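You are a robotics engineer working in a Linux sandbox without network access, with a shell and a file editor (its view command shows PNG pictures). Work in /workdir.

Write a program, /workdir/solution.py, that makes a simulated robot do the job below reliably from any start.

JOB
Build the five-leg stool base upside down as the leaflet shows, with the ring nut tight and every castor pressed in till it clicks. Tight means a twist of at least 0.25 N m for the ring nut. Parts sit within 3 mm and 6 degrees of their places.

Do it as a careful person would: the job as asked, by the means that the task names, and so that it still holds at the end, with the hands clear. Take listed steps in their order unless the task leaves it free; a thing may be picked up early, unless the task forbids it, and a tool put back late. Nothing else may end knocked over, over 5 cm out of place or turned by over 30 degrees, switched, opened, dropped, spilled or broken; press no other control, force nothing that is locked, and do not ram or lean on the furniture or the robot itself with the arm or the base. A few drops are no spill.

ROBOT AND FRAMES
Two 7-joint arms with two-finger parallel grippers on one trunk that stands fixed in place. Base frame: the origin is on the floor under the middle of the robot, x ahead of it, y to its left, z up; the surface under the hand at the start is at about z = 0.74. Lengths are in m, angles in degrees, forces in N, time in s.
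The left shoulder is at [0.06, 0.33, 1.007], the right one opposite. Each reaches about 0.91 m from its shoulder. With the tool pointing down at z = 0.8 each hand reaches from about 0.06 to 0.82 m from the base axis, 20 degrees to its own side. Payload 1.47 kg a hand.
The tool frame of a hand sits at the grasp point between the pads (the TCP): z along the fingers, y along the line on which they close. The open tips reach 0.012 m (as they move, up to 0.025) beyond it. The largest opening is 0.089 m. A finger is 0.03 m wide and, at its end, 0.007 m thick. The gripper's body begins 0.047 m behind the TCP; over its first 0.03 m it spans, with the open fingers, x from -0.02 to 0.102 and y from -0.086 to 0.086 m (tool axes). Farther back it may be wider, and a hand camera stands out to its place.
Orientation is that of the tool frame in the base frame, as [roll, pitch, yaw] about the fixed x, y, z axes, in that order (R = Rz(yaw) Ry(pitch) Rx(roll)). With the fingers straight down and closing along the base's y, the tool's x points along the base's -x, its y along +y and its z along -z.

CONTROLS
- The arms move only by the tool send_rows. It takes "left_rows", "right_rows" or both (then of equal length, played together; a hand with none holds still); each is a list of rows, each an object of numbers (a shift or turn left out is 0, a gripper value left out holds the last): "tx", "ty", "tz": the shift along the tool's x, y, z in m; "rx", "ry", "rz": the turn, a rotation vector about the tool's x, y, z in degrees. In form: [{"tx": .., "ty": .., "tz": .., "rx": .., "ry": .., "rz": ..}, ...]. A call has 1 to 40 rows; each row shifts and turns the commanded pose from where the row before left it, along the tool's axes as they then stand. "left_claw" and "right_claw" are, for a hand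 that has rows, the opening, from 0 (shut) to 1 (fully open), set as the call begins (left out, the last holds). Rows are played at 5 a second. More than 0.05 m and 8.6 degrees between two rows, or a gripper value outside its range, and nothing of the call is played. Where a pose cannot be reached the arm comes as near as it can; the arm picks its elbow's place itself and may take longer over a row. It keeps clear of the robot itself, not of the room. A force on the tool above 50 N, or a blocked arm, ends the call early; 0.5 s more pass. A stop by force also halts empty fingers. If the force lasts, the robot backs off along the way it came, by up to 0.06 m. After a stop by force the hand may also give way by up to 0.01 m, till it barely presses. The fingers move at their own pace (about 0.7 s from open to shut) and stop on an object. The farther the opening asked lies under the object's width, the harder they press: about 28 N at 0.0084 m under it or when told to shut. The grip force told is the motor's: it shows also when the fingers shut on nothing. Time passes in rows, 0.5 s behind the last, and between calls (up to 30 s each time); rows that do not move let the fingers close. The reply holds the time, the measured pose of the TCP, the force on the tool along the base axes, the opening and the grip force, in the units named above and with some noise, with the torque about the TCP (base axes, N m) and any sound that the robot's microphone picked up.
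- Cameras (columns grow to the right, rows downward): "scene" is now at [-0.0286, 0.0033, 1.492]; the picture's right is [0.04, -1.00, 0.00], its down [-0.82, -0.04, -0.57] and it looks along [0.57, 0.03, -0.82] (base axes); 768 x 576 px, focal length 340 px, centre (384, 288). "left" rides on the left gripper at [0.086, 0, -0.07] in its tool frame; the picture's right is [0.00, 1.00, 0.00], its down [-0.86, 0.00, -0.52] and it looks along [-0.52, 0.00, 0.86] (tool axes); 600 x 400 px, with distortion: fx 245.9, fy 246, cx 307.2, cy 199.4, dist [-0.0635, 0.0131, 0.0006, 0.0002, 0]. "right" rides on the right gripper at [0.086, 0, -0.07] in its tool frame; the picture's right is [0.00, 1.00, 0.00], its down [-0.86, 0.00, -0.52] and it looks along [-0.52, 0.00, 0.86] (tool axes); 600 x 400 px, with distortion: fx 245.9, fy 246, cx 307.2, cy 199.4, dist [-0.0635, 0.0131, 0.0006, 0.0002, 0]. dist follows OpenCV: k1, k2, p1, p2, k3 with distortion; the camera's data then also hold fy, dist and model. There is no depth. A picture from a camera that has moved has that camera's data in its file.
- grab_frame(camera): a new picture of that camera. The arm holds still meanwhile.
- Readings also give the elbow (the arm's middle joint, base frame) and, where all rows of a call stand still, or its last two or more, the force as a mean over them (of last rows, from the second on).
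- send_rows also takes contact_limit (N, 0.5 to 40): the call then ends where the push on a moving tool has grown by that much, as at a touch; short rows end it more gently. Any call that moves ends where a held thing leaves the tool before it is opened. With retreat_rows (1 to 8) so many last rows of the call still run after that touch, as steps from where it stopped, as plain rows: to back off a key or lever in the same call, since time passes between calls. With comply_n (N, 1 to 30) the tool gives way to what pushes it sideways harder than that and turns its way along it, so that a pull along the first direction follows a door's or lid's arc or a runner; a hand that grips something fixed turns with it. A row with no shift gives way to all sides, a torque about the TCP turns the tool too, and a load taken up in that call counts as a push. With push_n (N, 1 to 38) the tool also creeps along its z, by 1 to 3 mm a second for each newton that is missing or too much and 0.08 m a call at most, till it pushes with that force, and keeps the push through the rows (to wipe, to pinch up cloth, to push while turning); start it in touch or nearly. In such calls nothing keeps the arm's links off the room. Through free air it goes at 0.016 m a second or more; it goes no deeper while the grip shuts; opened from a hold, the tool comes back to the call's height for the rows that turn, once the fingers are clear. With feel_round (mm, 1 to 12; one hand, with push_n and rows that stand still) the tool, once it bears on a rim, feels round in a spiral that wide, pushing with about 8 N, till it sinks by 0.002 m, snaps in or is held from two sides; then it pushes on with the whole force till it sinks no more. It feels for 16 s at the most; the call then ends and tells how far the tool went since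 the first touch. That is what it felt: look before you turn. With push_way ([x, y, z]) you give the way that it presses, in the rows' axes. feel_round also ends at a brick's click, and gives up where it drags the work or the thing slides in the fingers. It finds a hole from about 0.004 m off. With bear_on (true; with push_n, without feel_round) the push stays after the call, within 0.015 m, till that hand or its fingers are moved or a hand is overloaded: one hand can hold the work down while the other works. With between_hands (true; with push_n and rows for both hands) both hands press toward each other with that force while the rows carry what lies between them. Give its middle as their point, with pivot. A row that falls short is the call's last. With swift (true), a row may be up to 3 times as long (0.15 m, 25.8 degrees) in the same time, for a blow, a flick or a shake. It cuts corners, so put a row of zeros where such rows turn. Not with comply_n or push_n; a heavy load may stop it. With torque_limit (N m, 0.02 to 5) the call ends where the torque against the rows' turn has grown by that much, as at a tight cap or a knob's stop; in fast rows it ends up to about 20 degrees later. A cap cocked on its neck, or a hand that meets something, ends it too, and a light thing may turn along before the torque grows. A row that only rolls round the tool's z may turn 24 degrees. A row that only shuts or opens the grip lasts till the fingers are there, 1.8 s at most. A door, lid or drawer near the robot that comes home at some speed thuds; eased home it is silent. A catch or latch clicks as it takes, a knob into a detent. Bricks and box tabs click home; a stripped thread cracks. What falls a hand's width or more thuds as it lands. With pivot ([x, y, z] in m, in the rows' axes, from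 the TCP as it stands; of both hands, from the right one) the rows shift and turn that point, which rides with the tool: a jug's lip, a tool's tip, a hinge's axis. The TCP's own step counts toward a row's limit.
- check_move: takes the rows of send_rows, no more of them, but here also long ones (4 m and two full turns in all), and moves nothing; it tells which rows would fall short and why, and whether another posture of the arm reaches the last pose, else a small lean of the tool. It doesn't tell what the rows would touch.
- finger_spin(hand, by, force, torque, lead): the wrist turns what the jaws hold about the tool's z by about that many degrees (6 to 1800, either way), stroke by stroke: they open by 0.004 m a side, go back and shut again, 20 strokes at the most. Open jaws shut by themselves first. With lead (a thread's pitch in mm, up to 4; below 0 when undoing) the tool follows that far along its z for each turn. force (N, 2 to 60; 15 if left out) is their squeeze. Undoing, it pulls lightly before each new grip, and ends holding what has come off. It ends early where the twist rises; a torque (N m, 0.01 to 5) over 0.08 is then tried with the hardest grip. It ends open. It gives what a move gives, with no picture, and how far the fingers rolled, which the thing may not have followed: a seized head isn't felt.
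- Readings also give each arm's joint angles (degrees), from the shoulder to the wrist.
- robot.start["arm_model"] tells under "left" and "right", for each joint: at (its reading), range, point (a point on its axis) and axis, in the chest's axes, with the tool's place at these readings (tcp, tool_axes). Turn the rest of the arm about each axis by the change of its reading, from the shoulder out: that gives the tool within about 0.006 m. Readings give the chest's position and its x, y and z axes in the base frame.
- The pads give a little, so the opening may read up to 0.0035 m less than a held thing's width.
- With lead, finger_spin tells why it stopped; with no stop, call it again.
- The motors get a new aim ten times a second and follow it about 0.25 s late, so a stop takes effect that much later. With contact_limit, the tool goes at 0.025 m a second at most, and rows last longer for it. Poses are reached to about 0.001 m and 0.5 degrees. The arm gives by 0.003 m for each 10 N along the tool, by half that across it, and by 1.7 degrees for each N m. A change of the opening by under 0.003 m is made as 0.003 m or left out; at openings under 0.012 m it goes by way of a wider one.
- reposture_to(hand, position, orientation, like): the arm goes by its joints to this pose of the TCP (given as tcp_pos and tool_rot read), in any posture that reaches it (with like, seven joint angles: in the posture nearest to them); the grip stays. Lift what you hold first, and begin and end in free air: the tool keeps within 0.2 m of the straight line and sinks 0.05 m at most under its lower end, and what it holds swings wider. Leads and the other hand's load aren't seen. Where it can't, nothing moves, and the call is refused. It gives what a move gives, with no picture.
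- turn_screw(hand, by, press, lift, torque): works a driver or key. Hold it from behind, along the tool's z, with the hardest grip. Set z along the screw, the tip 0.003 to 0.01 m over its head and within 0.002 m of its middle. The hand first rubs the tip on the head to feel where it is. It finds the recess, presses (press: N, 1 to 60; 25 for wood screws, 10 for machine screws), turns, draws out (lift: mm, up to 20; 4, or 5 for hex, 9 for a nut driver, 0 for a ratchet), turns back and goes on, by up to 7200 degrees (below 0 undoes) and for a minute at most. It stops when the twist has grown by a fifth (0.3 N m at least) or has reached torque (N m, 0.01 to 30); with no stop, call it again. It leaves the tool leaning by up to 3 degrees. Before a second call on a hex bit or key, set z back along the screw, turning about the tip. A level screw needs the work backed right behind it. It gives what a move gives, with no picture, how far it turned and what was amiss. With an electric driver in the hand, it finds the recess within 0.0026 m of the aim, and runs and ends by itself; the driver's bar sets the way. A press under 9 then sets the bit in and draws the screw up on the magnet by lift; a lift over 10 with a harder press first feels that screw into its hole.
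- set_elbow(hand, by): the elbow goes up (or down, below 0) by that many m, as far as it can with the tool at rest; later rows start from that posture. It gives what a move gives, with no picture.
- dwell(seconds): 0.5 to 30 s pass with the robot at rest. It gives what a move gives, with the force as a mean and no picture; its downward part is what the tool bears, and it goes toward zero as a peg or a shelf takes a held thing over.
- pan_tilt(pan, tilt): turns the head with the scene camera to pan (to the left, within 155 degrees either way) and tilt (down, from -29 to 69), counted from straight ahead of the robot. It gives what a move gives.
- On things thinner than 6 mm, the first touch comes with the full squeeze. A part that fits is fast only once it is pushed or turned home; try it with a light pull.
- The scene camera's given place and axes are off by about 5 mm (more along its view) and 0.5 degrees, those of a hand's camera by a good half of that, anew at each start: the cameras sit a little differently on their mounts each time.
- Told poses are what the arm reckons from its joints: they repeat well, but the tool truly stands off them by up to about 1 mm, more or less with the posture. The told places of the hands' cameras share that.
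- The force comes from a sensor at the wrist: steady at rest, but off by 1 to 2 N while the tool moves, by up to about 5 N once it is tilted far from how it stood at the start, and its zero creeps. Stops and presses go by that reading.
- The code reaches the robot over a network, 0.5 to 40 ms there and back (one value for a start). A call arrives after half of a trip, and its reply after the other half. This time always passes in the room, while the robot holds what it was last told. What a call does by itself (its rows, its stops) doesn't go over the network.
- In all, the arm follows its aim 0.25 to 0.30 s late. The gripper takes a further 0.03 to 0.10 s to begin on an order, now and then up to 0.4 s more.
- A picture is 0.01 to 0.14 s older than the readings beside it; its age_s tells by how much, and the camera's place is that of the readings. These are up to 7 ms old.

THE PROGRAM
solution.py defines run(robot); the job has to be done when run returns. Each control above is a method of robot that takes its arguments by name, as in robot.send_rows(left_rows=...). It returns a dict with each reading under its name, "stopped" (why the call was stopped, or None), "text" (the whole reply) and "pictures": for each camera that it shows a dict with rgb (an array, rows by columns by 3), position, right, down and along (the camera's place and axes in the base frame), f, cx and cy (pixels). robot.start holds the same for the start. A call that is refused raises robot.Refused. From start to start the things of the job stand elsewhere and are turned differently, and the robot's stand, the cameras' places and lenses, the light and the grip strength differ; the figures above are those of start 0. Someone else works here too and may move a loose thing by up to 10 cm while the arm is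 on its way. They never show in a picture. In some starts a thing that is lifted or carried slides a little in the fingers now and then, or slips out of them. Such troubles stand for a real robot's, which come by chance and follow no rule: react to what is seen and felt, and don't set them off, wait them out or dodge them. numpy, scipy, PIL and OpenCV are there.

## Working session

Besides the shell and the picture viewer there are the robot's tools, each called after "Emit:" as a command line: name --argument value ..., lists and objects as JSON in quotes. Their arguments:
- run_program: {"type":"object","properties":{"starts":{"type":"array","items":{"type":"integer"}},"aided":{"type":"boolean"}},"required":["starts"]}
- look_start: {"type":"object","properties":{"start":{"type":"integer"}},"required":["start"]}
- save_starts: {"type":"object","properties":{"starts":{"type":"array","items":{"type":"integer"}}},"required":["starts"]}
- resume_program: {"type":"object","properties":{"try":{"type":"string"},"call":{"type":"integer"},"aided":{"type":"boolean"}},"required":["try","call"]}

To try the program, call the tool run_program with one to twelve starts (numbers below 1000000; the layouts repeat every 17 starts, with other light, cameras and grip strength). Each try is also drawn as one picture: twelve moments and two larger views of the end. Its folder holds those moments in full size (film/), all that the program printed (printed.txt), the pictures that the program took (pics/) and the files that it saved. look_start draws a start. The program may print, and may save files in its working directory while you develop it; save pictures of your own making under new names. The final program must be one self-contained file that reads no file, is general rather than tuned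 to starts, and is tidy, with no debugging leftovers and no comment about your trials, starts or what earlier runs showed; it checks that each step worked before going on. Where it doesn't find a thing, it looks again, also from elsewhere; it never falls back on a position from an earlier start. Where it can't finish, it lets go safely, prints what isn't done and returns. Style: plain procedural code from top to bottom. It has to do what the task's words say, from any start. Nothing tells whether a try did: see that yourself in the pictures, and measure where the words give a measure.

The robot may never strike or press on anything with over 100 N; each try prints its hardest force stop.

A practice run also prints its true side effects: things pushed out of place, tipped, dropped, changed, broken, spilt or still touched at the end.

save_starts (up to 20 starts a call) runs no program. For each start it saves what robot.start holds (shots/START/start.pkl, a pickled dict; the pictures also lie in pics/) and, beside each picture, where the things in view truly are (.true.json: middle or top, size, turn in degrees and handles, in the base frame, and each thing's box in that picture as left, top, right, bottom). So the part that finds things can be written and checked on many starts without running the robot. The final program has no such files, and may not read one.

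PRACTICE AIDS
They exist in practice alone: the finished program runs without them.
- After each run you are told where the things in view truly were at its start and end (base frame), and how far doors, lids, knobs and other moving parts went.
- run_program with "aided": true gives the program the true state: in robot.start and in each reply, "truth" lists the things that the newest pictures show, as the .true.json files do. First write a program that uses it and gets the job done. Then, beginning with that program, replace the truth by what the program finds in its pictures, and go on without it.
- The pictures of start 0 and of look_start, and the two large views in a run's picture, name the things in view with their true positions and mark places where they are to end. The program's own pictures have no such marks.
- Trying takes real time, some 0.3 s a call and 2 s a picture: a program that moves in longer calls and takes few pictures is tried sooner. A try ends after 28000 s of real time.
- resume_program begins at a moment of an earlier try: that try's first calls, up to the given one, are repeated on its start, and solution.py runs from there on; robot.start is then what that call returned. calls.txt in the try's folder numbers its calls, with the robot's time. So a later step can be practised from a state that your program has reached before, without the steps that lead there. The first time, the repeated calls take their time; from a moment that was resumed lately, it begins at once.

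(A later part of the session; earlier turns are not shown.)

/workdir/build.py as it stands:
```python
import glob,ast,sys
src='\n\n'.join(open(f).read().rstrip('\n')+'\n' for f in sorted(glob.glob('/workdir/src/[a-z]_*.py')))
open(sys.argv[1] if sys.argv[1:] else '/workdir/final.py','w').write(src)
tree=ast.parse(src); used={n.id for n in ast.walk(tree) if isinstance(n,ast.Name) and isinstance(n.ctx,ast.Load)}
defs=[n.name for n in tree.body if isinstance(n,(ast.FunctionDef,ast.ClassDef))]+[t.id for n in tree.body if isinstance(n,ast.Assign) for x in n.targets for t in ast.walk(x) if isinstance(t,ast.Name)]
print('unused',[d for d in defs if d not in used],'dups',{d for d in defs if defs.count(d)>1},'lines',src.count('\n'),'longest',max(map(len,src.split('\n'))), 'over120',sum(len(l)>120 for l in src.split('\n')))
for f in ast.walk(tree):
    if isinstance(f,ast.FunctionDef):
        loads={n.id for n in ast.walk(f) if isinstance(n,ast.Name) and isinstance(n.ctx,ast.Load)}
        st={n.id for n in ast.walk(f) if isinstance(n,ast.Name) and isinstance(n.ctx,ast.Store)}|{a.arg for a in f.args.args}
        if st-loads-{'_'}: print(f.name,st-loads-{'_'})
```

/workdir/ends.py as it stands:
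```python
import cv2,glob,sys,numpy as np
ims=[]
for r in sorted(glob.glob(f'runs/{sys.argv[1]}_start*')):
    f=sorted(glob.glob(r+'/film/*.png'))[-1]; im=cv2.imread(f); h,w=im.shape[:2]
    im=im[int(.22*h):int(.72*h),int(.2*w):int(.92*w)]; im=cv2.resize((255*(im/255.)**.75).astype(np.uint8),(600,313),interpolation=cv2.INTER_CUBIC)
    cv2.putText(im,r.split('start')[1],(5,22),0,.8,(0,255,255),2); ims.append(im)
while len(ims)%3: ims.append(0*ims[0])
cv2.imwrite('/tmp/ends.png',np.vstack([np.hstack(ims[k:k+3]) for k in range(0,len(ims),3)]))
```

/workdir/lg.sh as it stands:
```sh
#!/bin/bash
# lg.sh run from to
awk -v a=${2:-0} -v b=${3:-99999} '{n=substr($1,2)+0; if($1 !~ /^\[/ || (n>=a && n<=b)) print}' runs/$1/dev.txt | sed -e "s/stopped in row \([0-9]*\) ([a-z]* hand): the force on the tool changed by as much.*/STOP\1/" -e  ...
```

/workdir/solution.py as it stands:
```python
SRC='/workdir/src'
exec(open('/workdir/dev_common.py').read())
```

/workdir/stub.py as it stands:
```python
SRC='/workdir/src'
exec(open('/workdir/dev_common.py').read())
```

```bash
cd /workdir && ./lg.sh 027_start167 620 760 200; echo ======; ./lg.sh 027_start160 596 780 200
```

```text
620 gripped True w 48.0
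623 put [770 -46 744] [-.8 0 .7] lean 34 cost 5.4 
625 held castor [.53] .53 [-.9 .4 -.1 -.1 -.1 -.2] w 48.0
627 right {cl: 3} F [.6 -.3 -.1] w 48.0 z 780.6 Tz .05 STOP15
629 HUNT castor
643 fit castor 4 .21 [-.8 0 .6] 
657 POSTURE off by 14 left [12.3 -2.3 0 120.6 8.8 43 -23.1] [-1.6 -2.5 13.9 120.7 9.6 42.8 -23.7]
683 FAILED hunt the castor is not to be found
683 FAILED fit_castor the castor is not to be found
683 RECOVER castor
684 dwell right {seconds: 1} F [.5 -.9 -.2] w 62.0 z 1120.2 Tz -.01 
684 FIND_STOOL
693 see hub True [.63] [0 -.1 0 0 0 -.1]
693 HUNT castor
708 fit castor 4 .01 [-.7 0 .7] 
708 found castor .49 [24.9 -87.1 .7 -1.1 -3 -.2] False
708 FIT_CASTOR castor
708 grip right castor [795 -133.1 744.7] [-.8 0 .6] fit cost .2 lean 37 w 48
712 see castor True [.54] [-.7 .2 .2 .2 .1 -.1]
714 right {cl: 5} F [0 0 -.1] w 59.2 z 778.7 Tz .01 
715 gripped True w 48.0
718 line_up leg [371.6 -38.1 763.4] lean 15 cost .0
720 held castor [.48] .48 [-.5 -.5 2.2 -.1 -.6 -.5] w 48.0
720 see leg True [.35 .32 .21 .36 .36 .34 .35] [2.1 1.4 0 0 0 .6]
723 held castor [.45] .45 [-.7 -.7 2.3 0 -1.1 -.4] w 48.0
723 see leg True [.44 .36 .39 .47 .42 .4 .42] [0 .2 0 0 0 0]
726 held castor [.46] .46 [-.5 -.6 2.1 0 -1.1 -.1] w 48.0
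726 see leg True [.43 .34 .39 .45 .43 .39 .42] [-.1 .2 0 0 0 0]
726 offset [-.2 -.1 60.1]
728 right {cl: 5 cn: 2} F [-.3 -1.2 1.6] w 48.0 z 837.4 Tz -.04 STOP11
728 lowered [.5 1 2.6]
730 press [.4 .9 2.6] turn [0 0 .3]
731 right {} F [-4 -4.8 15.5] w 48.0 z 836.7 Tz -.06 
732 right {} F [-3.7 -4.4 19.8] w 48.0 z 836.0 Tz -.07 heard: snap
735 FIT_CASTOR castor
735 grip right castor [525.2 -384.9 755.6] [-.1 0 1] fit cost .5 lean 27 w 48
739 see castor True [.52] [1.4 -.3 0 0 0 .6]
741 right {cl: 5} F [.1 -.4 -.3] w 59.2 z 823.7 Tz .04 
742 gripped True w 48.0
745 put [777 -20 744] [-.8 0 .7] lean 19 cost 5.5 
747 held castor [.51] .51 [.3 -.1 .7 -.2 1.2 -.1] w 48.0
749 right {cl: 3} F [.4 -.4 .3] w 48.0 z 784.9 Tz .04 STOP15
751 HUNT castor
======
596 left {} F [-7.5 .8 16.7] w 48.0 z 833.4 Tz .06 
597 left {} F [-6.6 1.2 18.9] w 48.0 z 832.9 Tz .05 
598 left {} F [-11.3 2 21.6] w 48.0 z 831.8 Tz -.01 heard: snap
601 FIT_CASTOR castor
601 grip right castor [704.2 -376.9 756.1] [-.1 0 1] fit cost 1.2 lean 3 w 48
606 see castor True [.56] [.3 -.1 0 0 0 -.2]
608 right {cl: 5} F [0 0 -.1] w 59.2 z 825.2 Tz .0 
609 gripped True w 48.0
613 reposture_to right {} F [-2 7.3 -1.2] w .0 z 924.6 Tz .06 heard: thud | stopped (right hand): the held thing left the tool; the commanded pose is now the measured one
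613 POSTURE off by 51 right [64.4 53.2 0 45.5 0 81.3 -85.5] [24.9 52 -18 47.4 14.5 86.1 -35]
613 FAILED fit_castor the right arm was stopped on its way
613 RECOVER castor
614 dwell right {seconds: 1} F [0 -.3 -.6] w .0 z 927.3 Tz -.01 
616 FIND_STOOL
626 see hub True [.63] [.5 0 0 0 0 0]
626 HUNT castor
644 fit castor 4 .03 [-.1 0 1] 
644 found castor .55 [176.2 238.1 -70.6 121.6 -52.8 20.5] False
644 FIT_CASTOR castor
644 HUNT castor
660 fit castor 4 .46 [.8 0 -.6] 
660 found castor .46 [.7 1 -2.4 -2.8 -1 -.3] None
660 grip right castor [866.2 85.9 785] [.8 0 -.6] fetch cost 3.2 lean 61 w 72
663 gripped False w 81.9
663 grip right castor [866.2 85.9 785] [.8 0 -.6] fetch cost 3.2 lean 61 w 72
664 gripped False w 81.9
664 grip right castor [866.2 85.9 785] [.8 0 -.6] fetch cost 3.2 lean 61 w 72
665 gripped False w 81.9
665 grip left castor [866.2 85.9 785] [.8 0 -.6] fetch cost 5.2 lean 36 w 60
670 see castor True [.51] [-.3 -.2 .2 0 .2 0]
672 left {cl: 5} F [-.5 -.6 .2] w 70.1 z 779.8 Tz .07 
673 FAILED fit_castor the castor was not gripped well
673 RECOVER castor
674 dwell right {seconds: 1} F [0 0 -.6] w 81.9 z 1119.7 Tz .0 
676 FIND_STOOL
685 see hub True [.65] [-.1 -.1 0 0 0 0]
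685 HUNT castor
700 fit castor 4 .44 [.8 0 -.6] 
700 found castor .44 [-16.9 -38.9 -.5 -.8 .1 64.3] None
700 LOOK_AGAIN
714 POSTURE off by 13 left [12.4 -2.5 0 120.8 8.7 43 -23.1] [-.6 -2.5 12.7 120.8 9.7 43 -23.6]
740 FIT_CASTOR castor
740 HUNT castor
747 fit castor 2 .49 [.8 0 -.6] 
747 found castor .49 [-.5 .5 .8 -.3 -.4 -.1] None
747 grip left castor [848.6 47.4 785.5] [.8 0 -.6] fetch cost 3.1 lean 46 w 56
751 see castor True [.45 .44 .45 .45 .44 .45 .45] [.1 .4 .6 -.2 .1 -.1]
753 left {cl: 5} F [-.7 -.6 -.1] w 65.9 z 775.4 Tz .1 
754 gripped True w 54.1
755 left {} F [-.9 -.6 1.5] w .0 z 806.7 Tz .08 stopped in row 5 (left hand): the held thing left the tool; the commanded pose is now the measured one
755 FAILED fit_castor the castor did not come up with the hand
755 RECOVER castor
756 dwell right {seconds: 1} F [0 .5 -.3] w 81.9 z 1120.2 Tz -.01 
758 FIND_STOOL
767 see hub True [.65] [.3 -.1 0 0 0 0]
767 HUNT castor
774 fit castor 2 .46 [.9 0 -.4] 
774 found castor .46 [5.6 22.9 -38.4 -3.1 -7 -1.6] None
774 FIT_CASTOR castor
774 HUNT castor
780 fit castor 2 .48 [.9 0 -.4] 
780 found castor .48 [.3 0 -.7 -.9 0 0] None
780 grip left castor [854.9 69.8 778.5] [.9 0 -.4] fetch cost 4.4 lean 41 w 12
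```

```bash
cd /workdir && python build.py && (OMP_NUM_THREADS=1 timeout 560 python mock.py 9 3 2>&1 | tail -8); cp stub.py solution.py
```

```text
unused ['run'] dups set() lines 2441 longest 120 over120 0
===== 3
  fit_insert Rfit[ .58 -.36]c.0 l0 ->table[ .58 -.1 ]l0 c4.5 Lfit[ .58 -.1 ]c.2 l15 ->leg[.77 .19]l15 c.0 cpu 12
  fit_insert Rfit[ .73 -.37]c.0 l0 ->table[.4 .02]l0 c4.0 Lfit[.4 .02]c.0 l0 ->leg[.53 .33]l0 c.0 cpu 13
  fit_castor Rfit[ .65 -.43]c.2 l12 ->table[ .58 -.15]l34 c5.1 AROUND4 Lfit[ .58 -.15]c.2 l34 ->leg[.77 .19]l15 c.0 cpu 16
  fit_castor Rfit[ .57 -.43]c.2 l12 ->table[ .58 -.15]l34 c5.1 AROUND4 Lfit[ .58 -.15]c.2 l34 ->leg[.53 .33]l15 c.0 cpu 18
  fit_castor AROUND3 Rfetch[ .79 -.38]c2.1 l15 ->table[ .56 -.16]l16 c11.6 AROUND4 Lcarry[ .56 -.16]c1.0 l45 ->leg[.32 .14]l45 c4.4 Lfit[.32 .14]c.2 l15 swivel 0 cpu 23
  fit_castor AROUND2 Rfetch[ .5 -.55]c3.2 l18 ->table[ .55 -.05]l25 c1.3 AROUND4 Rfit[ .55 -.05]c.5 l61 ->leg[ .44 -.12]l30 c.0 cpu 25
  total cpu 122 rows 319 swings 109 rad 185
```

Emit:
run_program --starts '[170,173,175,177,178,179,182,183,184,186]'

```text
start 170: the program ran to its end; ended at 1130 s after 753 calls; force stops 0; side effects: none; picture: runs/028_start170/film.png
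truly, at the start (base frame, m): slotted hub middle [0.444, 0.114, 0.777], turned 144.0 degrees; locking plate middle [0.575, -0.272, 0.768], turned -90.0 degrees; base leg middle [0.318, 0.511, 0.775], turned 80.0 degrees; socket insert middle [0.332, -0.368, 0.767], turned -10.0 degrees; base leg middle [0.405, 0.54, 0.775], turned 77.0 degrees; socket insert middle [0.378, -0.376, 0.767], turned -123.0 degrees; base leg middle [0.486, 0.489, 0.775], turned 71.0 degrees; socket insert middle [0.449, -0.367, 0.767], turned -149.0 degrees; base leg middle [0.569, 0.503, 0.775], turned 77.0 degrees; socket insert middle [0.726, -0.168, 0.755], turned 6.0 degrees; base leg middle [0.662, 0.48, 0.775], turned -107.0 degrees; socket insert middle [0.617, -0.363, 0.767], turned 46.0 degrees; ring nut middle [0.311, -0.277, 0.761], turned 162.0 degrees; grey castor middle [0.389, -0.53, 0.774], turned 49.0 degrees; grey castor middle [0.405, -0.428, 0.796], turned 0.0 degrees; grey castor middle [0.489, -0.428, 0.796], turned 0.0 degrees
truly, at the end (base frame, m): slotted hub middle [0.47, 0.06, 0.777], turned -48.0 degrees; locking plate middle [0.47, 0.059, 0.794], turned -55.0 degrees; base leg middle [0.594, -0.011, 0.763], turned -30.0 degrees; socket insert middle [0.238, 0.034, 0.771], turned 67.0 degrees; base leg middle [0.414, 0.191, 0.763], turned 114.0 degrees; base leg middle [0.577, 0.155, 0.763], turned 42.0 degrees; socket insert middle [0.423, -0.169, 0.771], turned 4.0 degrees; base leg middle [0.329, 0.045, 0.763], turned -174.0 degrees; base leg middle [0.442, -0.078, 0.763], turned -102.0 degrees; socket insert middle [0.647, 0.217, 0.771], turned -139.0 degrees; ring nut middle [0.47, 0.06, 0.811], turned -20.0 degrees; grey castor middle [0.419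, -0.186, 0.805], turned -102.0 degrees; grey castor middle [0.659, 0.228, 0.805], turned 42.0 degrees; grey castor middle [0.22, 0.032, 0.805], turned -173.0 degrees; grey castor middle [0.689, -0.065, 0.805], turned -30.0 degrees; grey castor middle [0.37, 0.292, 0.805], turned 113.0 degrees
Trouble: the insert was not gripped well.
The stool base is built.

start 173: the program ran to its end; ended at 1591 s after 1005 calls; force stops 0; side effects: none; picture: runs/028_start173/film.png
truly, at the start (base frame, m): slotted hub middle [0.643, 0.039, 0.777], turned -60.0 degrees; locking plate middle [0.675, -0.272, 0.768], turned -90.0 degrees; base leg middle [0.394, 0.509, 0.775], turned 84.0 degrees; socket insert middle [0.417, -0.358, 0.767], turned -90.0 degrees; base leg middle [0.51, 0.5, 0.775], turned 94.0 degrees; socket insert middle [0.501, -0.358, 0.767], turned -90.0 degrees; base leg middle [0.594, 0.506, 0.775], turned 94.0 degrees; socket insert middle [0.585, -0.358, 0.767], turned -90.0 degrees; base leg middle [0.678, 0.512, 0.775], turned 94.0 degrees; socket insert middle [0.777, -0.161, 0.755], turned -152.0 degrees; base leg middle [0.8, 0.435, 0.775], turned 54.0 degrees; ring nut middle [0.545, -0.202, 0.759], turned -41.0 degrees; grey castor middle [0.464, -0.52, 0.774], turned 148.0 degrees; grey castor middle [0.505, -0.428, 0.796], turned 0.0 degrees; grey castor middle [0.589, -0.428, 0.796], turned 0.0 degrees; grey castor middle [0.673, -0.428, 0.796], turned 0.0 degrees
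truly, at the end (base frame, m): slotted hub middle [0.556, 0.079, 0.777], turned 72.0 degrees; locking plate middle [0.557, 0.08, 0.794], turned -64.0 degrees; base leg middle [0.692, 0.123, 0.763], turned 18.0 degrees; socket insert middle [0.694, -0.112, 0.771], turned 110.0 degrees; base leg middle [0.557, 0.221, 0.763], turned 90.0 degrees; socket insert middle [0.558, 0.314, 0.771], turned -103.0 degrees; base leg middle [0.472, -0.035, 0.763], turned -126.0 degrees; socket insert middle [0.417, -0.109, 0.771], turned 114.0 degrees; base leg middle [0.422, 0.125, 0.763], turned 161.0 degrees; socket insert middle [0.335, 0.155, 0.771], turned -114.0 degrees; base leg middle [0.639, -0.037, 0.763], turned -54.0 degrees; socket insert middle [0.78, 0.152, 0.771], turned -9.0 degrees; ring nut middle [0.556, 0.079, 0.811], turned 2.0 degrees; grey castor middle [0.318, 0.16, 0.805], turned 162.0 degrees; grey castor middle [0.557, 0.331, 0.805], turned 91.0 degrees; grey castor middle [0.796, 0.157, 0.805], turned 18.0 degrees
Trouble: the insert was not gripped well.
Trouble: the castor has slid in the fingers.
The stool base is built.

start 175: the program ran to its end; ended at 1584 s after 963 calls; force stops 0; side effects: none; picture: runs/028_start175/film.png
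truly, at the start (base frame, m): slotted hub middle [0.684, 0.073, 0.777], turned -60.0 degrees; locking plate middle [0.725, -0.272, 0.768], turned -90.0 degrees; base leg middle [0.454, 0.518, 0.775], turned -60.0 degrees; socket insert middle [0.438, -0.351, 0.767], turned 147.0 degrees; base leg middle [0.563, 0.541, 0.775], turned 85.0 degrees; socket insert middle [0.503, -0.367, 0.767], turned 172.0 degrees; base leg middle [0.538, 0.318, 0.763], turned 2.0 degrees; socket insert middle [0.635, -0.358, 0.767], turned -90.0 degrees; base leg middle [0.719, 0.493, 0.775], turned 87.0 degrees; socket insert middle [0.832, -0.187, 0.755], turned -16.0 degrees; base leg middle [0.875, 0.496, 0.772], turned -32.0 degrees; socket insert middle [0.673, -0.368, 0.767], turned 74.0 degrees; ring nut middle [0.46, -0.212, 0.761], turned -89.0 degrees; grey castor middle [0.435, -0.47, 0.778], turned -9.0 degrees; grey castor middle [0.553, -0.46, 0.776], turned 56.0 degrees; grey castor middle [0.639, -0.428, 0.796], turned 0.0 degrees
truly, at the end (base frame, m): slotted hub middle [0.564, 0.101, 0.777], turned -90.0 degrees; locking plate middle [0.564, 0.1, 0.794], turned 89.0 degrees; base leg middle [0.448, 0.184, 0.763], turned 144.0 degrees; socket insert middle [0.8, 0.103, 0.771], turned 91.0 degrees; base leg middle [0.45, 0.017, 0.763], turned -144.0 degrees; socket insert middle [0.633, 0.326, 0.771], turned -101.0 degrees; base leg middle [0.606, 0.237, 0.763], turned 73.0 degrees; socket insert middle [0.372, 0.238, 0.771], turned -139.0 degrees; base leg middle [0.611, -0.034, 0.763], turned -71.0 degrees; socket insert middle [0.375, -0.038, 0.771], turned 156.0 degrees; base leg middle [0.707, 0.102, 0.763], turned 1.0 degrees; socket insert middle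 [0.641, -0.121, 0.771], turned -11.0 degrees; ring nut middle [0.564, 0.101, 0.811], turned -99.0 degrees; grey castor middle [0.362, -0.048, 0.805], turned -144.0 degrees; grey castor middle [0.647, -0.137, 0.805], turned -71.0 degrees; grey castor middle [0.816, 0.104, 0.805], turned 1.0 degrees
Trouble: the leg is not where it was.
The stool base is built.

start 177: the program ran to its end; ended at 1447 s after 923 calls; force stops 0; side effects: none; picture: runs/028_start177/film.png
truly, at the start (base frame, m): slotted hub middle [0.617, 0.142, 0.777], turned 64.0 degrees; locking plate middle [0.725, -0.222, 0.768], turned -90.0 degrees; base leg middle [0.428, 0.409, 0.772], turned 72.0 degrees; socket insert middle [0.447, -0.331, 0.767], turned 1.0 degrees; base leg middle [0.524, 0.561, 0.775], turned 90.0 degrees; socket insert middle [0.51, -0.307, 0.767], turned -114.0 degrees; base leg middle [0.606, 0.39, 0.763], turned -164.0 degrees; socket insert middle [0.583, -0.307, 0.767], turned 38.0 degrees; base leg middle [0.692, 0.562, 0.775], turned 90.0 degrees; socket insert middle [0.719, -0.308, 0.767], turned -90.0 degrees; base leg middle [0.855, 0.592, 0.77], turned -125.0 degrees; socket insert middle [0.758, -0.323, 0.767], turned -7.0 degrees; ring nut middle [0.611, -0.099, 0.749], turned -33.0 degrees; grey castor middle [0.411, -0.405, 0.772], turned 1.0 degrees; grey castor middle [0.555, -0.378, 0.796], turned 0.0 degrees; grey castor middle [0.639, -0.378, 0.796], turned 0.0 degrees
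truly, at the end (base frame, m): slotted hub middle [0.577, 0.161, 0.777], turned -12.0 degrees; locking plate middle [0.576, 0.161, 0.794], turned -22.0 degrees; base leg middle [0.608, 0.3, 0.763], turned 77.0 degrees; socket insert middle [0.671, -0.053, 0.771], turned -66.0 degrees; base leg middle [0.633, 0.032, 0.763], turned -66.0 degrees; socket insert middle [0.374, 0.281, 0.771], turned 0.0 degrees; base leg middle [0.454, 0.234, 0.763], turned 150.0 degrees; socket insert middle [0.812, 0.184, 0.771], turned 96.0 degrees; base leg middle [0.47, 0.068, 0.763], turned -139.0 degrees; socket insert middle [0.628, 0.39, 0.771], turned 107.0 degrees; base leg middle [0.719, 0.175, 0.763], turned 6.0 degrees; socket insert middle [0.4, 0.008, 0.771], turned -88.0 degrees; ring nut middle [0.577, 0.161, 0.811], turned 69.0 degrees; grey castor middle [0.387, -0.003, 0.805], turned -139.0 degrees; grey castor middle [0.632, 0.407, 0.805], turned 78.0 degrees; grey castor middle [0.828, 0.186, 0.805], turned 6.0 degrees
Trouble: the right arm was stopped on its way.
The stool base is built.

start 178: the program ran to its end; ended at 1382 s after 872 calls; force stops 0; side effects: none; picture: runs/028_start178/film.png
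truly, at the start (base frame, m): slotted hub middle [0.552, -0.028, 0.777], turned 164.0 degrees; locking plate middle [0.668, -0.334, 0.768], turned -92.0 degrees; base leg middle [0.42, 0.311, 0.772], turned 83.0 degrees; socket insert middle [0.407, -0.412, 0.767], turned -92.0 degrees; base leg middle [0.478, 0.461, 0.775], turned 90.0 degrees; socket insert middle [0.524, -0.41, 0.767], turned -115.0 degrees; base leg middle [0.562, 0.461, 0.775], turned 90.0 degrees; socket insert middle [0.575, -0.417, 0.767], turned -92.0 degrees; base leg middle [0.646, 0.461, 0.775], turned 90.0 degrees; socket insert middle [0.77, -0.313, 0.767], turned 171.0 degrees; base leg middle [0.749, 0.41, 0.775], turned 117.0 degrees; socket insert middle [0.771, -0.233, 0.755], turned -107.0 degrees; ring nut middle [0.383, -0.259, 0.758], turned -38.0 degrees; grey castor middle [0.379, -0.526, 0.777], turned 36.0 degrees; grey castor middle [0.471, -0.5, 0.791], turned 87.0 degrees; grey castor middle [0.578, -0.501, 0.791], turned 58.0 degrees
truly, at the end (base frame, m): slotted hub middle [0.565, 0.0, 0.777], turned 162.0 degrees; locking plate middle [0.566, 0.0, 0.794], turned 139.0 degrees; base leg middle [0.521, -0.135, 0.763], turned -108.0 degrees; base leg middle [0.681, 0.083, 0.763], turned 35.0 degrees; base leg middle [0.52, 0.135, 0.763], turned 108.0 degrees; base leg middle [0.424, 0.0, 0.763], turned -180.0 degrees; base leg middle [0.68, -0.084, 0.763], turned -37.0 degrees; socket insert middle [0.331, -0.001, 0.771], turned 75.0 degrees; ring nut middle [0.565, 0.0, 0.811], turned -44.0 degrees; grey castor middle [0.314, 0.0, 0.805], turned 180.0 degrees; grey castor middle [0.768, -0.149, 0.805], turned -36.0 degrees; grey castor middle [0.77, 0.146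, 0.805], turned 36.0 degrees; grey castor middle [0.486, 0.239, 0.805], turned 108.0 degrees; grey castor middle [0.487, -0.239, 0.805], turned -108.0 degrees; leg board middle [0.562, 0.461, 0.746], turned -90.0 degrees; castor board middle [0.576, -0.399, 0.759], turned -92.0 degrees
Trouble: the leg is not where it was.
The stool base is built.

start 179: the program ran to its end; ended at 1067 s after 709 calls; force stops 0; side effects: none; picture: runs/028_start179/film.png
truly, at the start (base frame, m): slotted hub middle [0.558, 0.021, 0.777], turned 157.0 degrees; locking plate middle [0.544, -0.275, 0.768], turned -91.0 degrees; base leg middle [0.28, 0.503, 0.775], turned 116.0 degrees; socket insert middle [0.285, -0.357, 0.767], turned -91.0 degrees; base leg middle [0.382, 0.498, 0.775], turned 91.0 degrees; socket insert middle [0.369, -0.358, 0.767], turned -91.0 degrees; base leg middle [0.348, 0.353, 0.763], turned 1.0 degrees; socket insert middle [0.453, -0.36, 0.767], turned -91.0 degrees; base leg middle [0.521, 0.516, 0.775], turned 107.0 degrees; socket insert middle [0.554, -0.365, 0.767], turned 163.0 degrees; base leg middle [0.692, 0.323, 0.756], turned -3.0 degrees; socket insert middle [0.664, -0.239, 0.767], turned 96.0 degrees; ring nut middle [0.324, -0.261, 0.761], turned -24.0 degrees; grey castor middle [0.288, -0.427, 0.796], turned -1.0 degrees; grey castor middle [0.372, -0.428, 0.796], turned -1.0 degrees; grey castor middle [0.456, -0.43, 0.796], turned -1.0 degrees
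truly, at the end (base frame, m): slotted hub middle [0.464, 0.06, 0.777], turned -120.0 degrees; locking plate middle [0.465, 0.06, 0.794], turned -53.0 degrees; base leg middle [0.323, 0.045, 0.763], turned -173.0 degrees; socket insert middle [0.415, -0.169, 0.771], turned -118.0 degrees; base leg middle [0.571, 0.155, 0.763], turned 42.0 degrees; socket insert middle [0.231, 0.034, 0.771], turned -71.0 degrees; base leg middle [0.406, 0.19, 0.763], turned 114.0 degrees; socket insert middle [0.368, 0.275, 0.771], turned -126.0 degrees; base leg middle [0.435, -0.078, 0.763], turned -102.0 degrees; socket insert middle [0.64, 0.217, 0.771], turned -5.0 degrees; base leg middle [0.588, -0.011, 0.763], turned -29.0 degrees; ring nut middle [0.464, 0.06, 0.811], turned -145.0 degrees; grey castor middle [0.683, -0.065, 0.805], turned -29.0 degrees; grey castor middle [0.361, 0.29, 0.805], turned 114.0 degrees; grey castor middle [0.652, 0.228, 0.805], turned 42.0 degrees; grey castor middle [0.214, 0.032, 0.805], turned -173.0 degrees
The stool base is built.

start 182: the program ran to its end; ended at 1932 s after 1192 calls; force stops 0; side effects: none; picture: runs/028_start182/film.png
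truly, at the start (base frame, m): slotted hub middle [0.689, 0.089, 0.777], turned -21.0 degrees; locking plate middle [0.725, -0.322, 0.768], turned -90.0 degrees; base leg middle [0.456, 0.454, 0.775], turned 91.0 degrees; socket insert middle [0.596, -0.415, 0.767], turned -104.0 degrees; base leg middle [0.529, 0.276, 0.77], turned 88.0 degrees; socket insert middle [0.526, -0.404, 0.767], turned -22.0 degrees; base leg middle [0.596, 0.367, 0.775], turned 90.0 degrees; socket insert middle [0.635, -0.408, 0.767], turned -90.0 degrees; base leg middle [0.708, 0.459, 0.775], turned 91.0 degrees; socket insert middle [0.799, -0.425, 0.767], turned 92.0 degrees; base leg middle [0.845, 0.477, 0.773], turned -71.0 degrees; socket insert middle [0.805, -0.231, 0.755], turned 18.0 degrees; ring nut middle [0.433, -0.393, 0.761], turned -162.0 degrees; grey castor middle [0.455, -0.569, 0.768], turned -49.0 degrees; grey castor middle [0.55, -0.484, 0.791], turned 87.0 degrees; grey castor middle [0.639, -0.478, 0.796], turned 0.0 degrees
truly, at the end (base frame, m): slotted hub middle [0.606, -0.003, 0.777], turned 160.0 degrees; locking plate middle [0.606, -0.002, 0.794], turned 122.0 degrees; base leg middle [0.724, 0.076, 0.763], turned 33.0 degrees; socket insert middle [0.543, 0.223, 0.771], turned 98.0 degrees; base leg middle [0.464, 0.001, 0.763], turned 178.0 degrees; base leg middle [0.568, 0.133, 0.763], turned 105.0 degrees; base leg middle [0.558, -0.136, 0.763], turned -109.0 degrees; base leg middle [0.719, -0.09, 0.763], turned -37.0 degrees; socket insert middle [0.371, 0.004, 0.771], turned -73.0 degrees; ring nut middle [0.606, -0.003, 0.811], turned -132.0 degrees; grey castor middle [0.538, 0.239, 0.805], turned 107.0 degrees; grey castor middle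 [0.816, 0.136, 0.805], turned 33.0 degrees; grey castor middle [0.354, 0.004, 0.805], turned 178.0 degrees; grey castor middle [0.522, -0.24, 0.805], turned -109.0 degrees; grey castor middle [0.806, -0.157, 0.805], turned -38.0 degrees; leg board middle [0.624, 0.457, 0.746], turned -89.0 degrees
Trouble: the left hand met something.
Trouble: the castor did not come up with the hand.
Trouble: the castor was not gripped well.
Trouble: the right arm was stopped on its way.
The stool base is built.

start 183: the program ran to its end; ended at 1208 s after 790 calls; force stops 0; side effects: none; picture: runs/028_start183/film.png
truly, at the start (base frame, m): slotted hub middle [0.498, 0.089, 0.777], turned -24.0 degrees; locking plate middle [0.625, -0.222, 0.768], turned -90.0 degrees; base leg middle [0.349, 0.489, 0.775], turned 97.0 degrees; socket insert middle [0.348, -0.309, 0.767], turned 154.0 degrees; base leg middle [0.432, 0.5, 0.775], turned 97.0 degrees; socket insert middle [0.492, -0.308, 0.767], turned -157.0 degrees; base leg middle [0.516, 0.51, 0.775], turned 97.0 degrees; socket insert middle [0.535, -0.308, 0.767], turned -90.0 degrees; base leg middle [0.599, 0.52, 0.775], turned 97.0 degrees; socket insert middle [0.712, -0.131, 0.755], turned -161.0 degrees; base leg middle [0.783, 0.457, 0.77], turned 171.0 degrees; socket insert middle [0.721, -0.223, 0.767], turned -172.0 degrees; ring nut middle [0.544, -0.092, 0.749], turned -153.0 degrees; grey castor middle [0.371, -0.378, 0.796], turned 0.0 degrees; grey castor middle [0.411, -0.306, 0.776], turned 135.0 degrees; grey castor middle [0.539, -0.378, 0.796], turned 0.0 degrees
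truly, at the end (base frame, m): slotted hub middle [0.518, 0.091, 0.777], turned 150.0 degrees; locking plate middle [0.519, 0.091, 0.794], turned 120.0 degrees; base leg middle [0.38, 0.122, 0.763], turned 167.0 degrees; socket insert middle [0.4, -0.113, 0.771], turned 119.0 degrees; base leg middle [0.505, 0.232, 0.763], turned 95.0 degrees; socket insert middle [0.29, 0.142, 0.771], turned -133.0 degrees; base leg middle [0.447, -0.032, 0.763], turned -120.0 degrees; socket insert middle [0.675, -0.084, 0.771], turned 27.0 degrees; base leg middle [0.649, 0.147, 0.763], turned 23.0 degrees; socket insert middle [0.496, 0.325, 0.771], turned -5.0 degrees; base leg middle [0.613, -0.015, 0.763], turned -48.0 degrees; socket insert middle [0.735, 0.184, 0.771], turned -103.0 degrees; ring nut middle [0.518, 0.091, 0.811], turned -149.0 degrees; grey castor middle [0.75, 0.19, 0.805], turned 24.0 degrees; grey castor middle [0.273, 0.146, 0.805], turned 168.0 degrees; grey castor middle [0.686, -0.097, 0.805], turned -49.0 degrees
The stool base is built.

start 184: the program ran to its end; ended at 1487 s after 941 calls; force stops 0; side effects: none; picture: runs/028_start184/film.png
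truly, at the start (base frame, m): slotted hub middle [0.675, 0.069, 0.777], turned -118.0 degrees; locking plate middle [0.707, -0.22, 0.768], turned -87.0 degrees; base leg middle [0.418, 0.469, 0.775], turned 108.0 degrees; socket insert middle [0.453, -0.319, 0.767], turned -87.0 degrees; base leg middle [0.542, 0.523, 0.775], turned 95.0 degrees; socket insert middle [0.537, -0.315, 0.767], turned -87.0 degrees; base leg middle [0.619, 0.484, 0.775], turned 98.0 degrees; socket insert middle [0.586, -0.32, 0.767], turned 145.0 degrees; base leg middle [0.705, 0.463, 0.775], turned 79.0 degrees; socket insert middle [0.818, -0.177, 0.767], turned 154.0 degrees; base leg middle [0.84, 0.498, 0.773], turned 123.0 degrees; socket insert middle [0.729, -0.307, 0.767], turned 127.0 degrees; ring nut middle [0.552, -0.155, 0.758], turned 124.0 degrees; grey castor middle [0.483, -0.484, 0.779], turned 105.0 degrees; grey castor middle [0.545, -0.385, 0.796], turned 3.0 degrees; grey castor middle [0.629, -0.38, 0.796], turned 3.0 degrees
truly, at the end (base frame, m): slotted hub middle [0.569, 0.099, 0.777], turned -89.0 degrees; locking plate middle [0.568, 0.099, 0.794], turned 1.0 degrees; base leg middle [0.611, 0.235, 0.763], turned 73.0 degrees; socket insert middle [0.647, -0.124, 0.771], turned 20.0 degrees; base leg middle [0.453, 0.18, 0.763], turned 145.0 degrees; socket insert middle [0.804, 0.102, 0.771], turned 135.0 degrees; base leg middle [0.616, -0.036, 0.763], turned -71.0 degrees; socket insert middle [0.377, 0.233, 0.771], turned -33.0 degrees; base leg middle [0.455, 0.014, 0.763], turned -144.0 degrees; socket insert middle [0.38, -0.04, 0.771], turned -54.0 degrees; base leg middle [0.711, 0.101, 0.763], turned 1.0 degrees; socket insert middle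 [0.638, 0.323, 0.771], turned -57.0 degrees; ring nut middle [0.569, 0.099, 0.811], turned -15.0 degrees; grey castor middle [0.652, -0.14, 0.805], turned -71.0 degrees; grey castor middle [0.363, 0.243, 0.805], turned 146.0 degrees; grey castor middle [0.821, 0.102, 0.805], turned 0.0 degrees
Trouble: the left hand met something.
The stool base is built.

start 186: the program ran to its end; ended at 1339 s after 838 calls; force stops 0; side effects: none; picture: runs/028_start186/film.png
truly, at the start (base frame, m): slotted hub middle [0.542, 0.199, 0.777], turned -167.0 degrees; locking plate middle [0.616, -0.221, 0.768], turned -89.0 degrees; base leg middle [0.361, 0.482, 0.775], turned 92.0 degrees; socket insert middle [0.389, -0.327, 0.767], turned -88.0 degrees; base leg middle [0.445, 0.485, 0.775], turned 92.0 degrees; socket insert middle [0.471, -0.31, 0.767], turned 24.0 degrees; base leg middle [0.538, 0.477, 0.775], turned 87.0 degrees; socket insert middle [0.528, -0.309, 0.767], turned -89.0 degrees; base leg middle [0.612, 0.491, 0.775], turned 92.0 degrees; socket insert middle [0.569, -0.303, 0.767], turned 91.0 degrees; base leg middle [0.696, 0.494, 0.775], turned 92.0 degrees; socket insert middle [0.696, -0.305, 0.767], turned -89.0 degrees; ring nut middle [0.325, -0.099, 0.749], turned 175.0 degrees; grey castor middle [0.366, -0.383, 0.796], turned 2.0 degrees; grey castor middle [0.45, -0.381, 0.796], turned 2.0 degrees; grey castor middle [0.53, -0.389, 0.791], turned 54.0 degrees
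truly, at the end (base frame, m): slotted hub middle [0.514, 0.089, 0.777], turned 10.0 degrees; locking plate middle [0.513, 0.088, 0.794], turned -54.0 degrees; base leg middle [0.618, -0.008, 0.763], turned -43.0 degrees; base leg middle [0.373, 0.107, 0.763], turned 172.0 degrees; socket insert middle [0.281, 0.12, 0.771], turned 83.0 degrees; base leg middle [0.453, -0.039, 0.763], turned -115.0 degrees; socket insert middle [0.686, -0.071, 0.771], turned -163.0 degrees; base leg middle [0.64, 0.156, 0.763], turned 28.0 degrees; socket insert middle [0.473, 0.32, 0.771], turned 54.0 degrees; base leg middle [0.489, 0.229, 0.763], turned 100.0 degrees; socket insert middle [0.722, 0.199, 0.771], turned -122.0 degrees; ring nut middle [0.514, 0.089, 0.811], turned -165.0 degrees; grey castor middle [0.265, 0.122, 0.805], turned 173.0 degrees; grey castor middle [0.47, 0.337, 0.805], turned 100.0 degrees; grey castor middle [0.736, 0.207, 0.805], turned 28.0 degrees; grey castor middle [0.698, -0.083, 0.805], turned -44.0 degrees
The stool base is built.
```

```bash
cd /workdir && python ends.py 028 && for s in 170 173 175 177 178 179 182 183 184 186; do echo == $s; grep -c snap runs/028_start$s/dev.txt; grep "twist_up\|stool \[" runs/028_start$s/dev.txt | cut -c1-150 | tail -5; done
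```

```text
== 170
5
[283 t450]     twist_up True [ 0.07 -0.03  0.46] [ 0.3 -0.9 -0.5]
[302 t472]     stool [0.3, 0.2, 0.2, 2.2, -0.0] [0.59, 0.62, 0.65, 0.53, 0.62, 0.61, 0.61]
[323 t500]     stool [0.3, 0.2, 0.1, 0.2, 0.0] [0.59, 0.65, 0.65, 0.58, 0.64, 0.63, 0.62]
[750 t1122]     stool [0.7, 0.8, -0.1, 0.5, -0.3] [0.6, 0.64, 0.59, 0.5, 0.56, 0.54, 0.57]
== 173
5
[342 t522]     stool [0.7, 0.5, 0.5, 0.5, 0.9] [0.61, 0.64, 0.64, 0.64, 0.58, 0.63, 0.63]
[363 t550]     stool [0.6, 0.5, 0.4, 0.4, 0.3] [0.59, 0.63, 0.63, 0.64, 0.6, 0.63, 0.63]
[943 t1497]     stool [0.9, 1.0, 0.1, 0.6, -0.5] [0.58, 0.61, 0.58, 0.54, 0.51, 0.51, 0.53]
[977 t1544]     stool [0.1, 1.0, 0.3, 0.7, -0.3] [0.6, 0.64, 0.59, 0.54, 0.51, 0.52, 0.54]
[1002 t1581]     stool [0.2, 0.5, 0.3, 0.8, -0.3] [0.6, 0.64, 0.59, 0.55, 0.5, 0.52, 0.54]
== 175
5
[328 t544]     twist_up True [-0.05  0.02  0.64] [-1.7 -0.6 -0.2]
[347 t566]     stool [-0.3, 2.3, -2.3, 1.3, -2.2] [0.56, 0.61, 0.56, 0.58, 0.62, 0.6, 0.6]
[399 t642]     stool [-0.4, 0.2, -0.1, 0.1, -0.8] [0.54, 0.6, 0.55, 0.57, 0.61, 0.6, 0.6]
[929 t1527]     stool [-0.9, 0.6, -0.2, -0.2, -1.5] [0.54, 0.58, 0.46, 0.48, 0.5, 0.49, 0.44]
[960 t1575]     stool [0.1, 0.6, -0.3, -0.3, -0.3] [0.55, 0.6, 0.51, 0.46, 0.5, 0.5, 0.49]
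== 177
5
[321 t512]     stool [2.4, 0.9, 0.8, 0.7, 1.2] [0.6, 0.61, 0.6, 0.62, 0.64, 0.6, 0.66]
[371 t581]     stool [0.8, 0.2, 0.2, 1.1, 0.8] [0.59, 0.61, 0.59, 0.59, 0.63, 0.59, 0.64]
[392 t609]     stool [0.7, 0.1, 0.1, -0.0, 0.6] [0.61, 0.62, 0.61, 0.62, 0.65, 0.6, 0.65]
[899 t1407]     stool [0.3, -0.5, 0.1, -1.1, 0.3] [0.59, 0.63, 0.52, 0.52, 0.57, 0.55, 0.55]
[920 t1438]     stool [0.3, -0.5, 0.1, -0.2, 0.2] [0.59, 0.61, 0.51, 0.52, 0.56, 0.54, 0.55]
== 178
5
[312 t490]     twist_up True [ 0.   -0.28  0.5 ] [ 0.3  0.3 -0.1]
[331 t513]     stool [2.2, 0.5, 0.1, 0.5, 0.6] [0.56, 0.65, 0.54, 0.56, 0.6, 0.55, 0.57]
[354 t547]     stool [0.3, 0.5, 0.0, 0.6, 0.6] [0.55, 0.65, 0.54, 0.56, 0.6, 0.55, 0.57]
[822 t1302]     stool [-1.1, -1.0, 1.6, -0.2, -0.6] [0.54, 0.63, 0.46, 0.51, 0.48, 0.46, 0.46]
[869 t1374]     stool [0.2, -0.4, 0.1, -0.3, -0.7] [0.55, 0.64, 0.49, 0.5, 0.5, 0.47, 0.47]
== 179
5
[287 t473]     twist_up True [ 0.18 -0.02  0.43] [ 0.2 -1.1 -0.1]
[306 t494]     stool [0.5, 0.3, 0.6, 0.3, 2.3] [0.59, 0.63, 0.5, 0.56, 0.62, 0.58, 0.59]
[327 t522]     stool [0.5, 0.3, 0.6, 0.2, 0.6] [0.59, 0.63, 0.52, 0.56, 0.6, 0.59, 0.58]
[683 t1023]     stool [0.0, 0.1, 0.8, -0.2, 0.5] [0.59, 0.63, 0.45, 0.51, 0.46, 0.5, 0.46]
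[706 t1058]     stool [0.1, 0.2, 0.5, -0.1, 0.5] [0.58, 0.63, 0.46, 0.51, 0.48, 0.5, 0.47]
== 182
5
[332 t562]     twist_up True [-0.08  0.3   0.85] [ 4.4 -1.5 -0.2]
[351 t583]     stool [2.6, 2.4, 2.4, 2.4, 2.1] [0.61, 0.68, 0.59, 0.57, 0.65, 0.57, 0.62]
[412 t669]     stool [-0.1, 0.3, -0.0, 0.0, 0.0] [0.62, 0.7, 0.6, 0.58, 0.63, 0.56, 0.57]
[1164 t1887]     stool [-2.6, 0.6, 0.6, -0.6, 0.5] [0.63, 0.71, 0.46, 0.5, 0.56, 0.52, 0.56]
[1189 t1924]     stool [-0.8, 0.6, 0.5, -0.6, 0.7] [0.64, 0.69, 0.52, 0.51, 0.56, 0.48, 0.57]
== 183
5
[298 t481]     twist_up True [-0.13  0.04  0.73] [-1.7 -1.1  0.2]
[317 t502]     stool [2.5, 0.2, -0.1, 0.3, -0.2] [0.62, 0.64, 0.62, 0.57, 0.59, 0.66, 0.6]
[340 t536]     stool [0.1, 0.1, -0.1, 0.2, -0.3] [0.62, 0.65, 0.62, 0.59, 0.59, 0.64, 0.61]
[787 t1199]     stool [0.3, 0.3, -0.4, -0.6, -0.6] [0.62, 0.64, 0.54, 0.53, 0.51, 0.53, 0.55]
== 184
5
[333 t526]     twist_up True [-0.1  -0.07  0.85] [-2.2 -1.2  0.2]
[352 t548]     stool [2.3, -0.2, 0.0, 0.1, -0.2] [0.58, 0.61, 0.57, 0.6, 0.62, 0.64, 0.58]
[375 t582]     stool [0.6, -0.1, 0.1, 0.1, -0.2] [0.59, 0.62, 0.57, 0.61, 0.62, 0.63, 0.59]
[889 t1411]     stool [0.4, -1.6, -1.8, -1.0, -1.2] [0.58, 0.6, 0.47, 0.48, 0.49, 0.51, 0.5]
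[938 t1478]     stool [0.2, -0.8, -0.2, -0.4, -0.3] [0.6, 0.6, 0.46, 0.53, 0.54, 0.54, 0.52]
== 186
5
[281 t463]     twist_up True [ 0.08 -0.21  0.74] [-1.8 -2.2  0.2]
[300 t484]     stool [1.6, 1.8, 1.8, 2.6, 1.9] [0.61, 0.64, 0.65, 0.67, 0.58, 0.68, 0.68]
[360 t577]     stool [0.2, 0.4, 0.1, 0.0, 0.4] [0.61, 0.64, 0.65, 0.65, 0.59, 0.67, 0.67]
[812 t1294]     stool [-0.6, -0.4, 0.4, 0.8, -1.1] [0.61, 0.64, 0.59, 0.59, 0.53, 0.56, 0.55]
[835 t1330]     stool [-0.6, -0.6, 0.3, 0.7, -0.3] [0.62, 0.64, 0.6, 0.58, 0.52, 0.56, 0.55]
```

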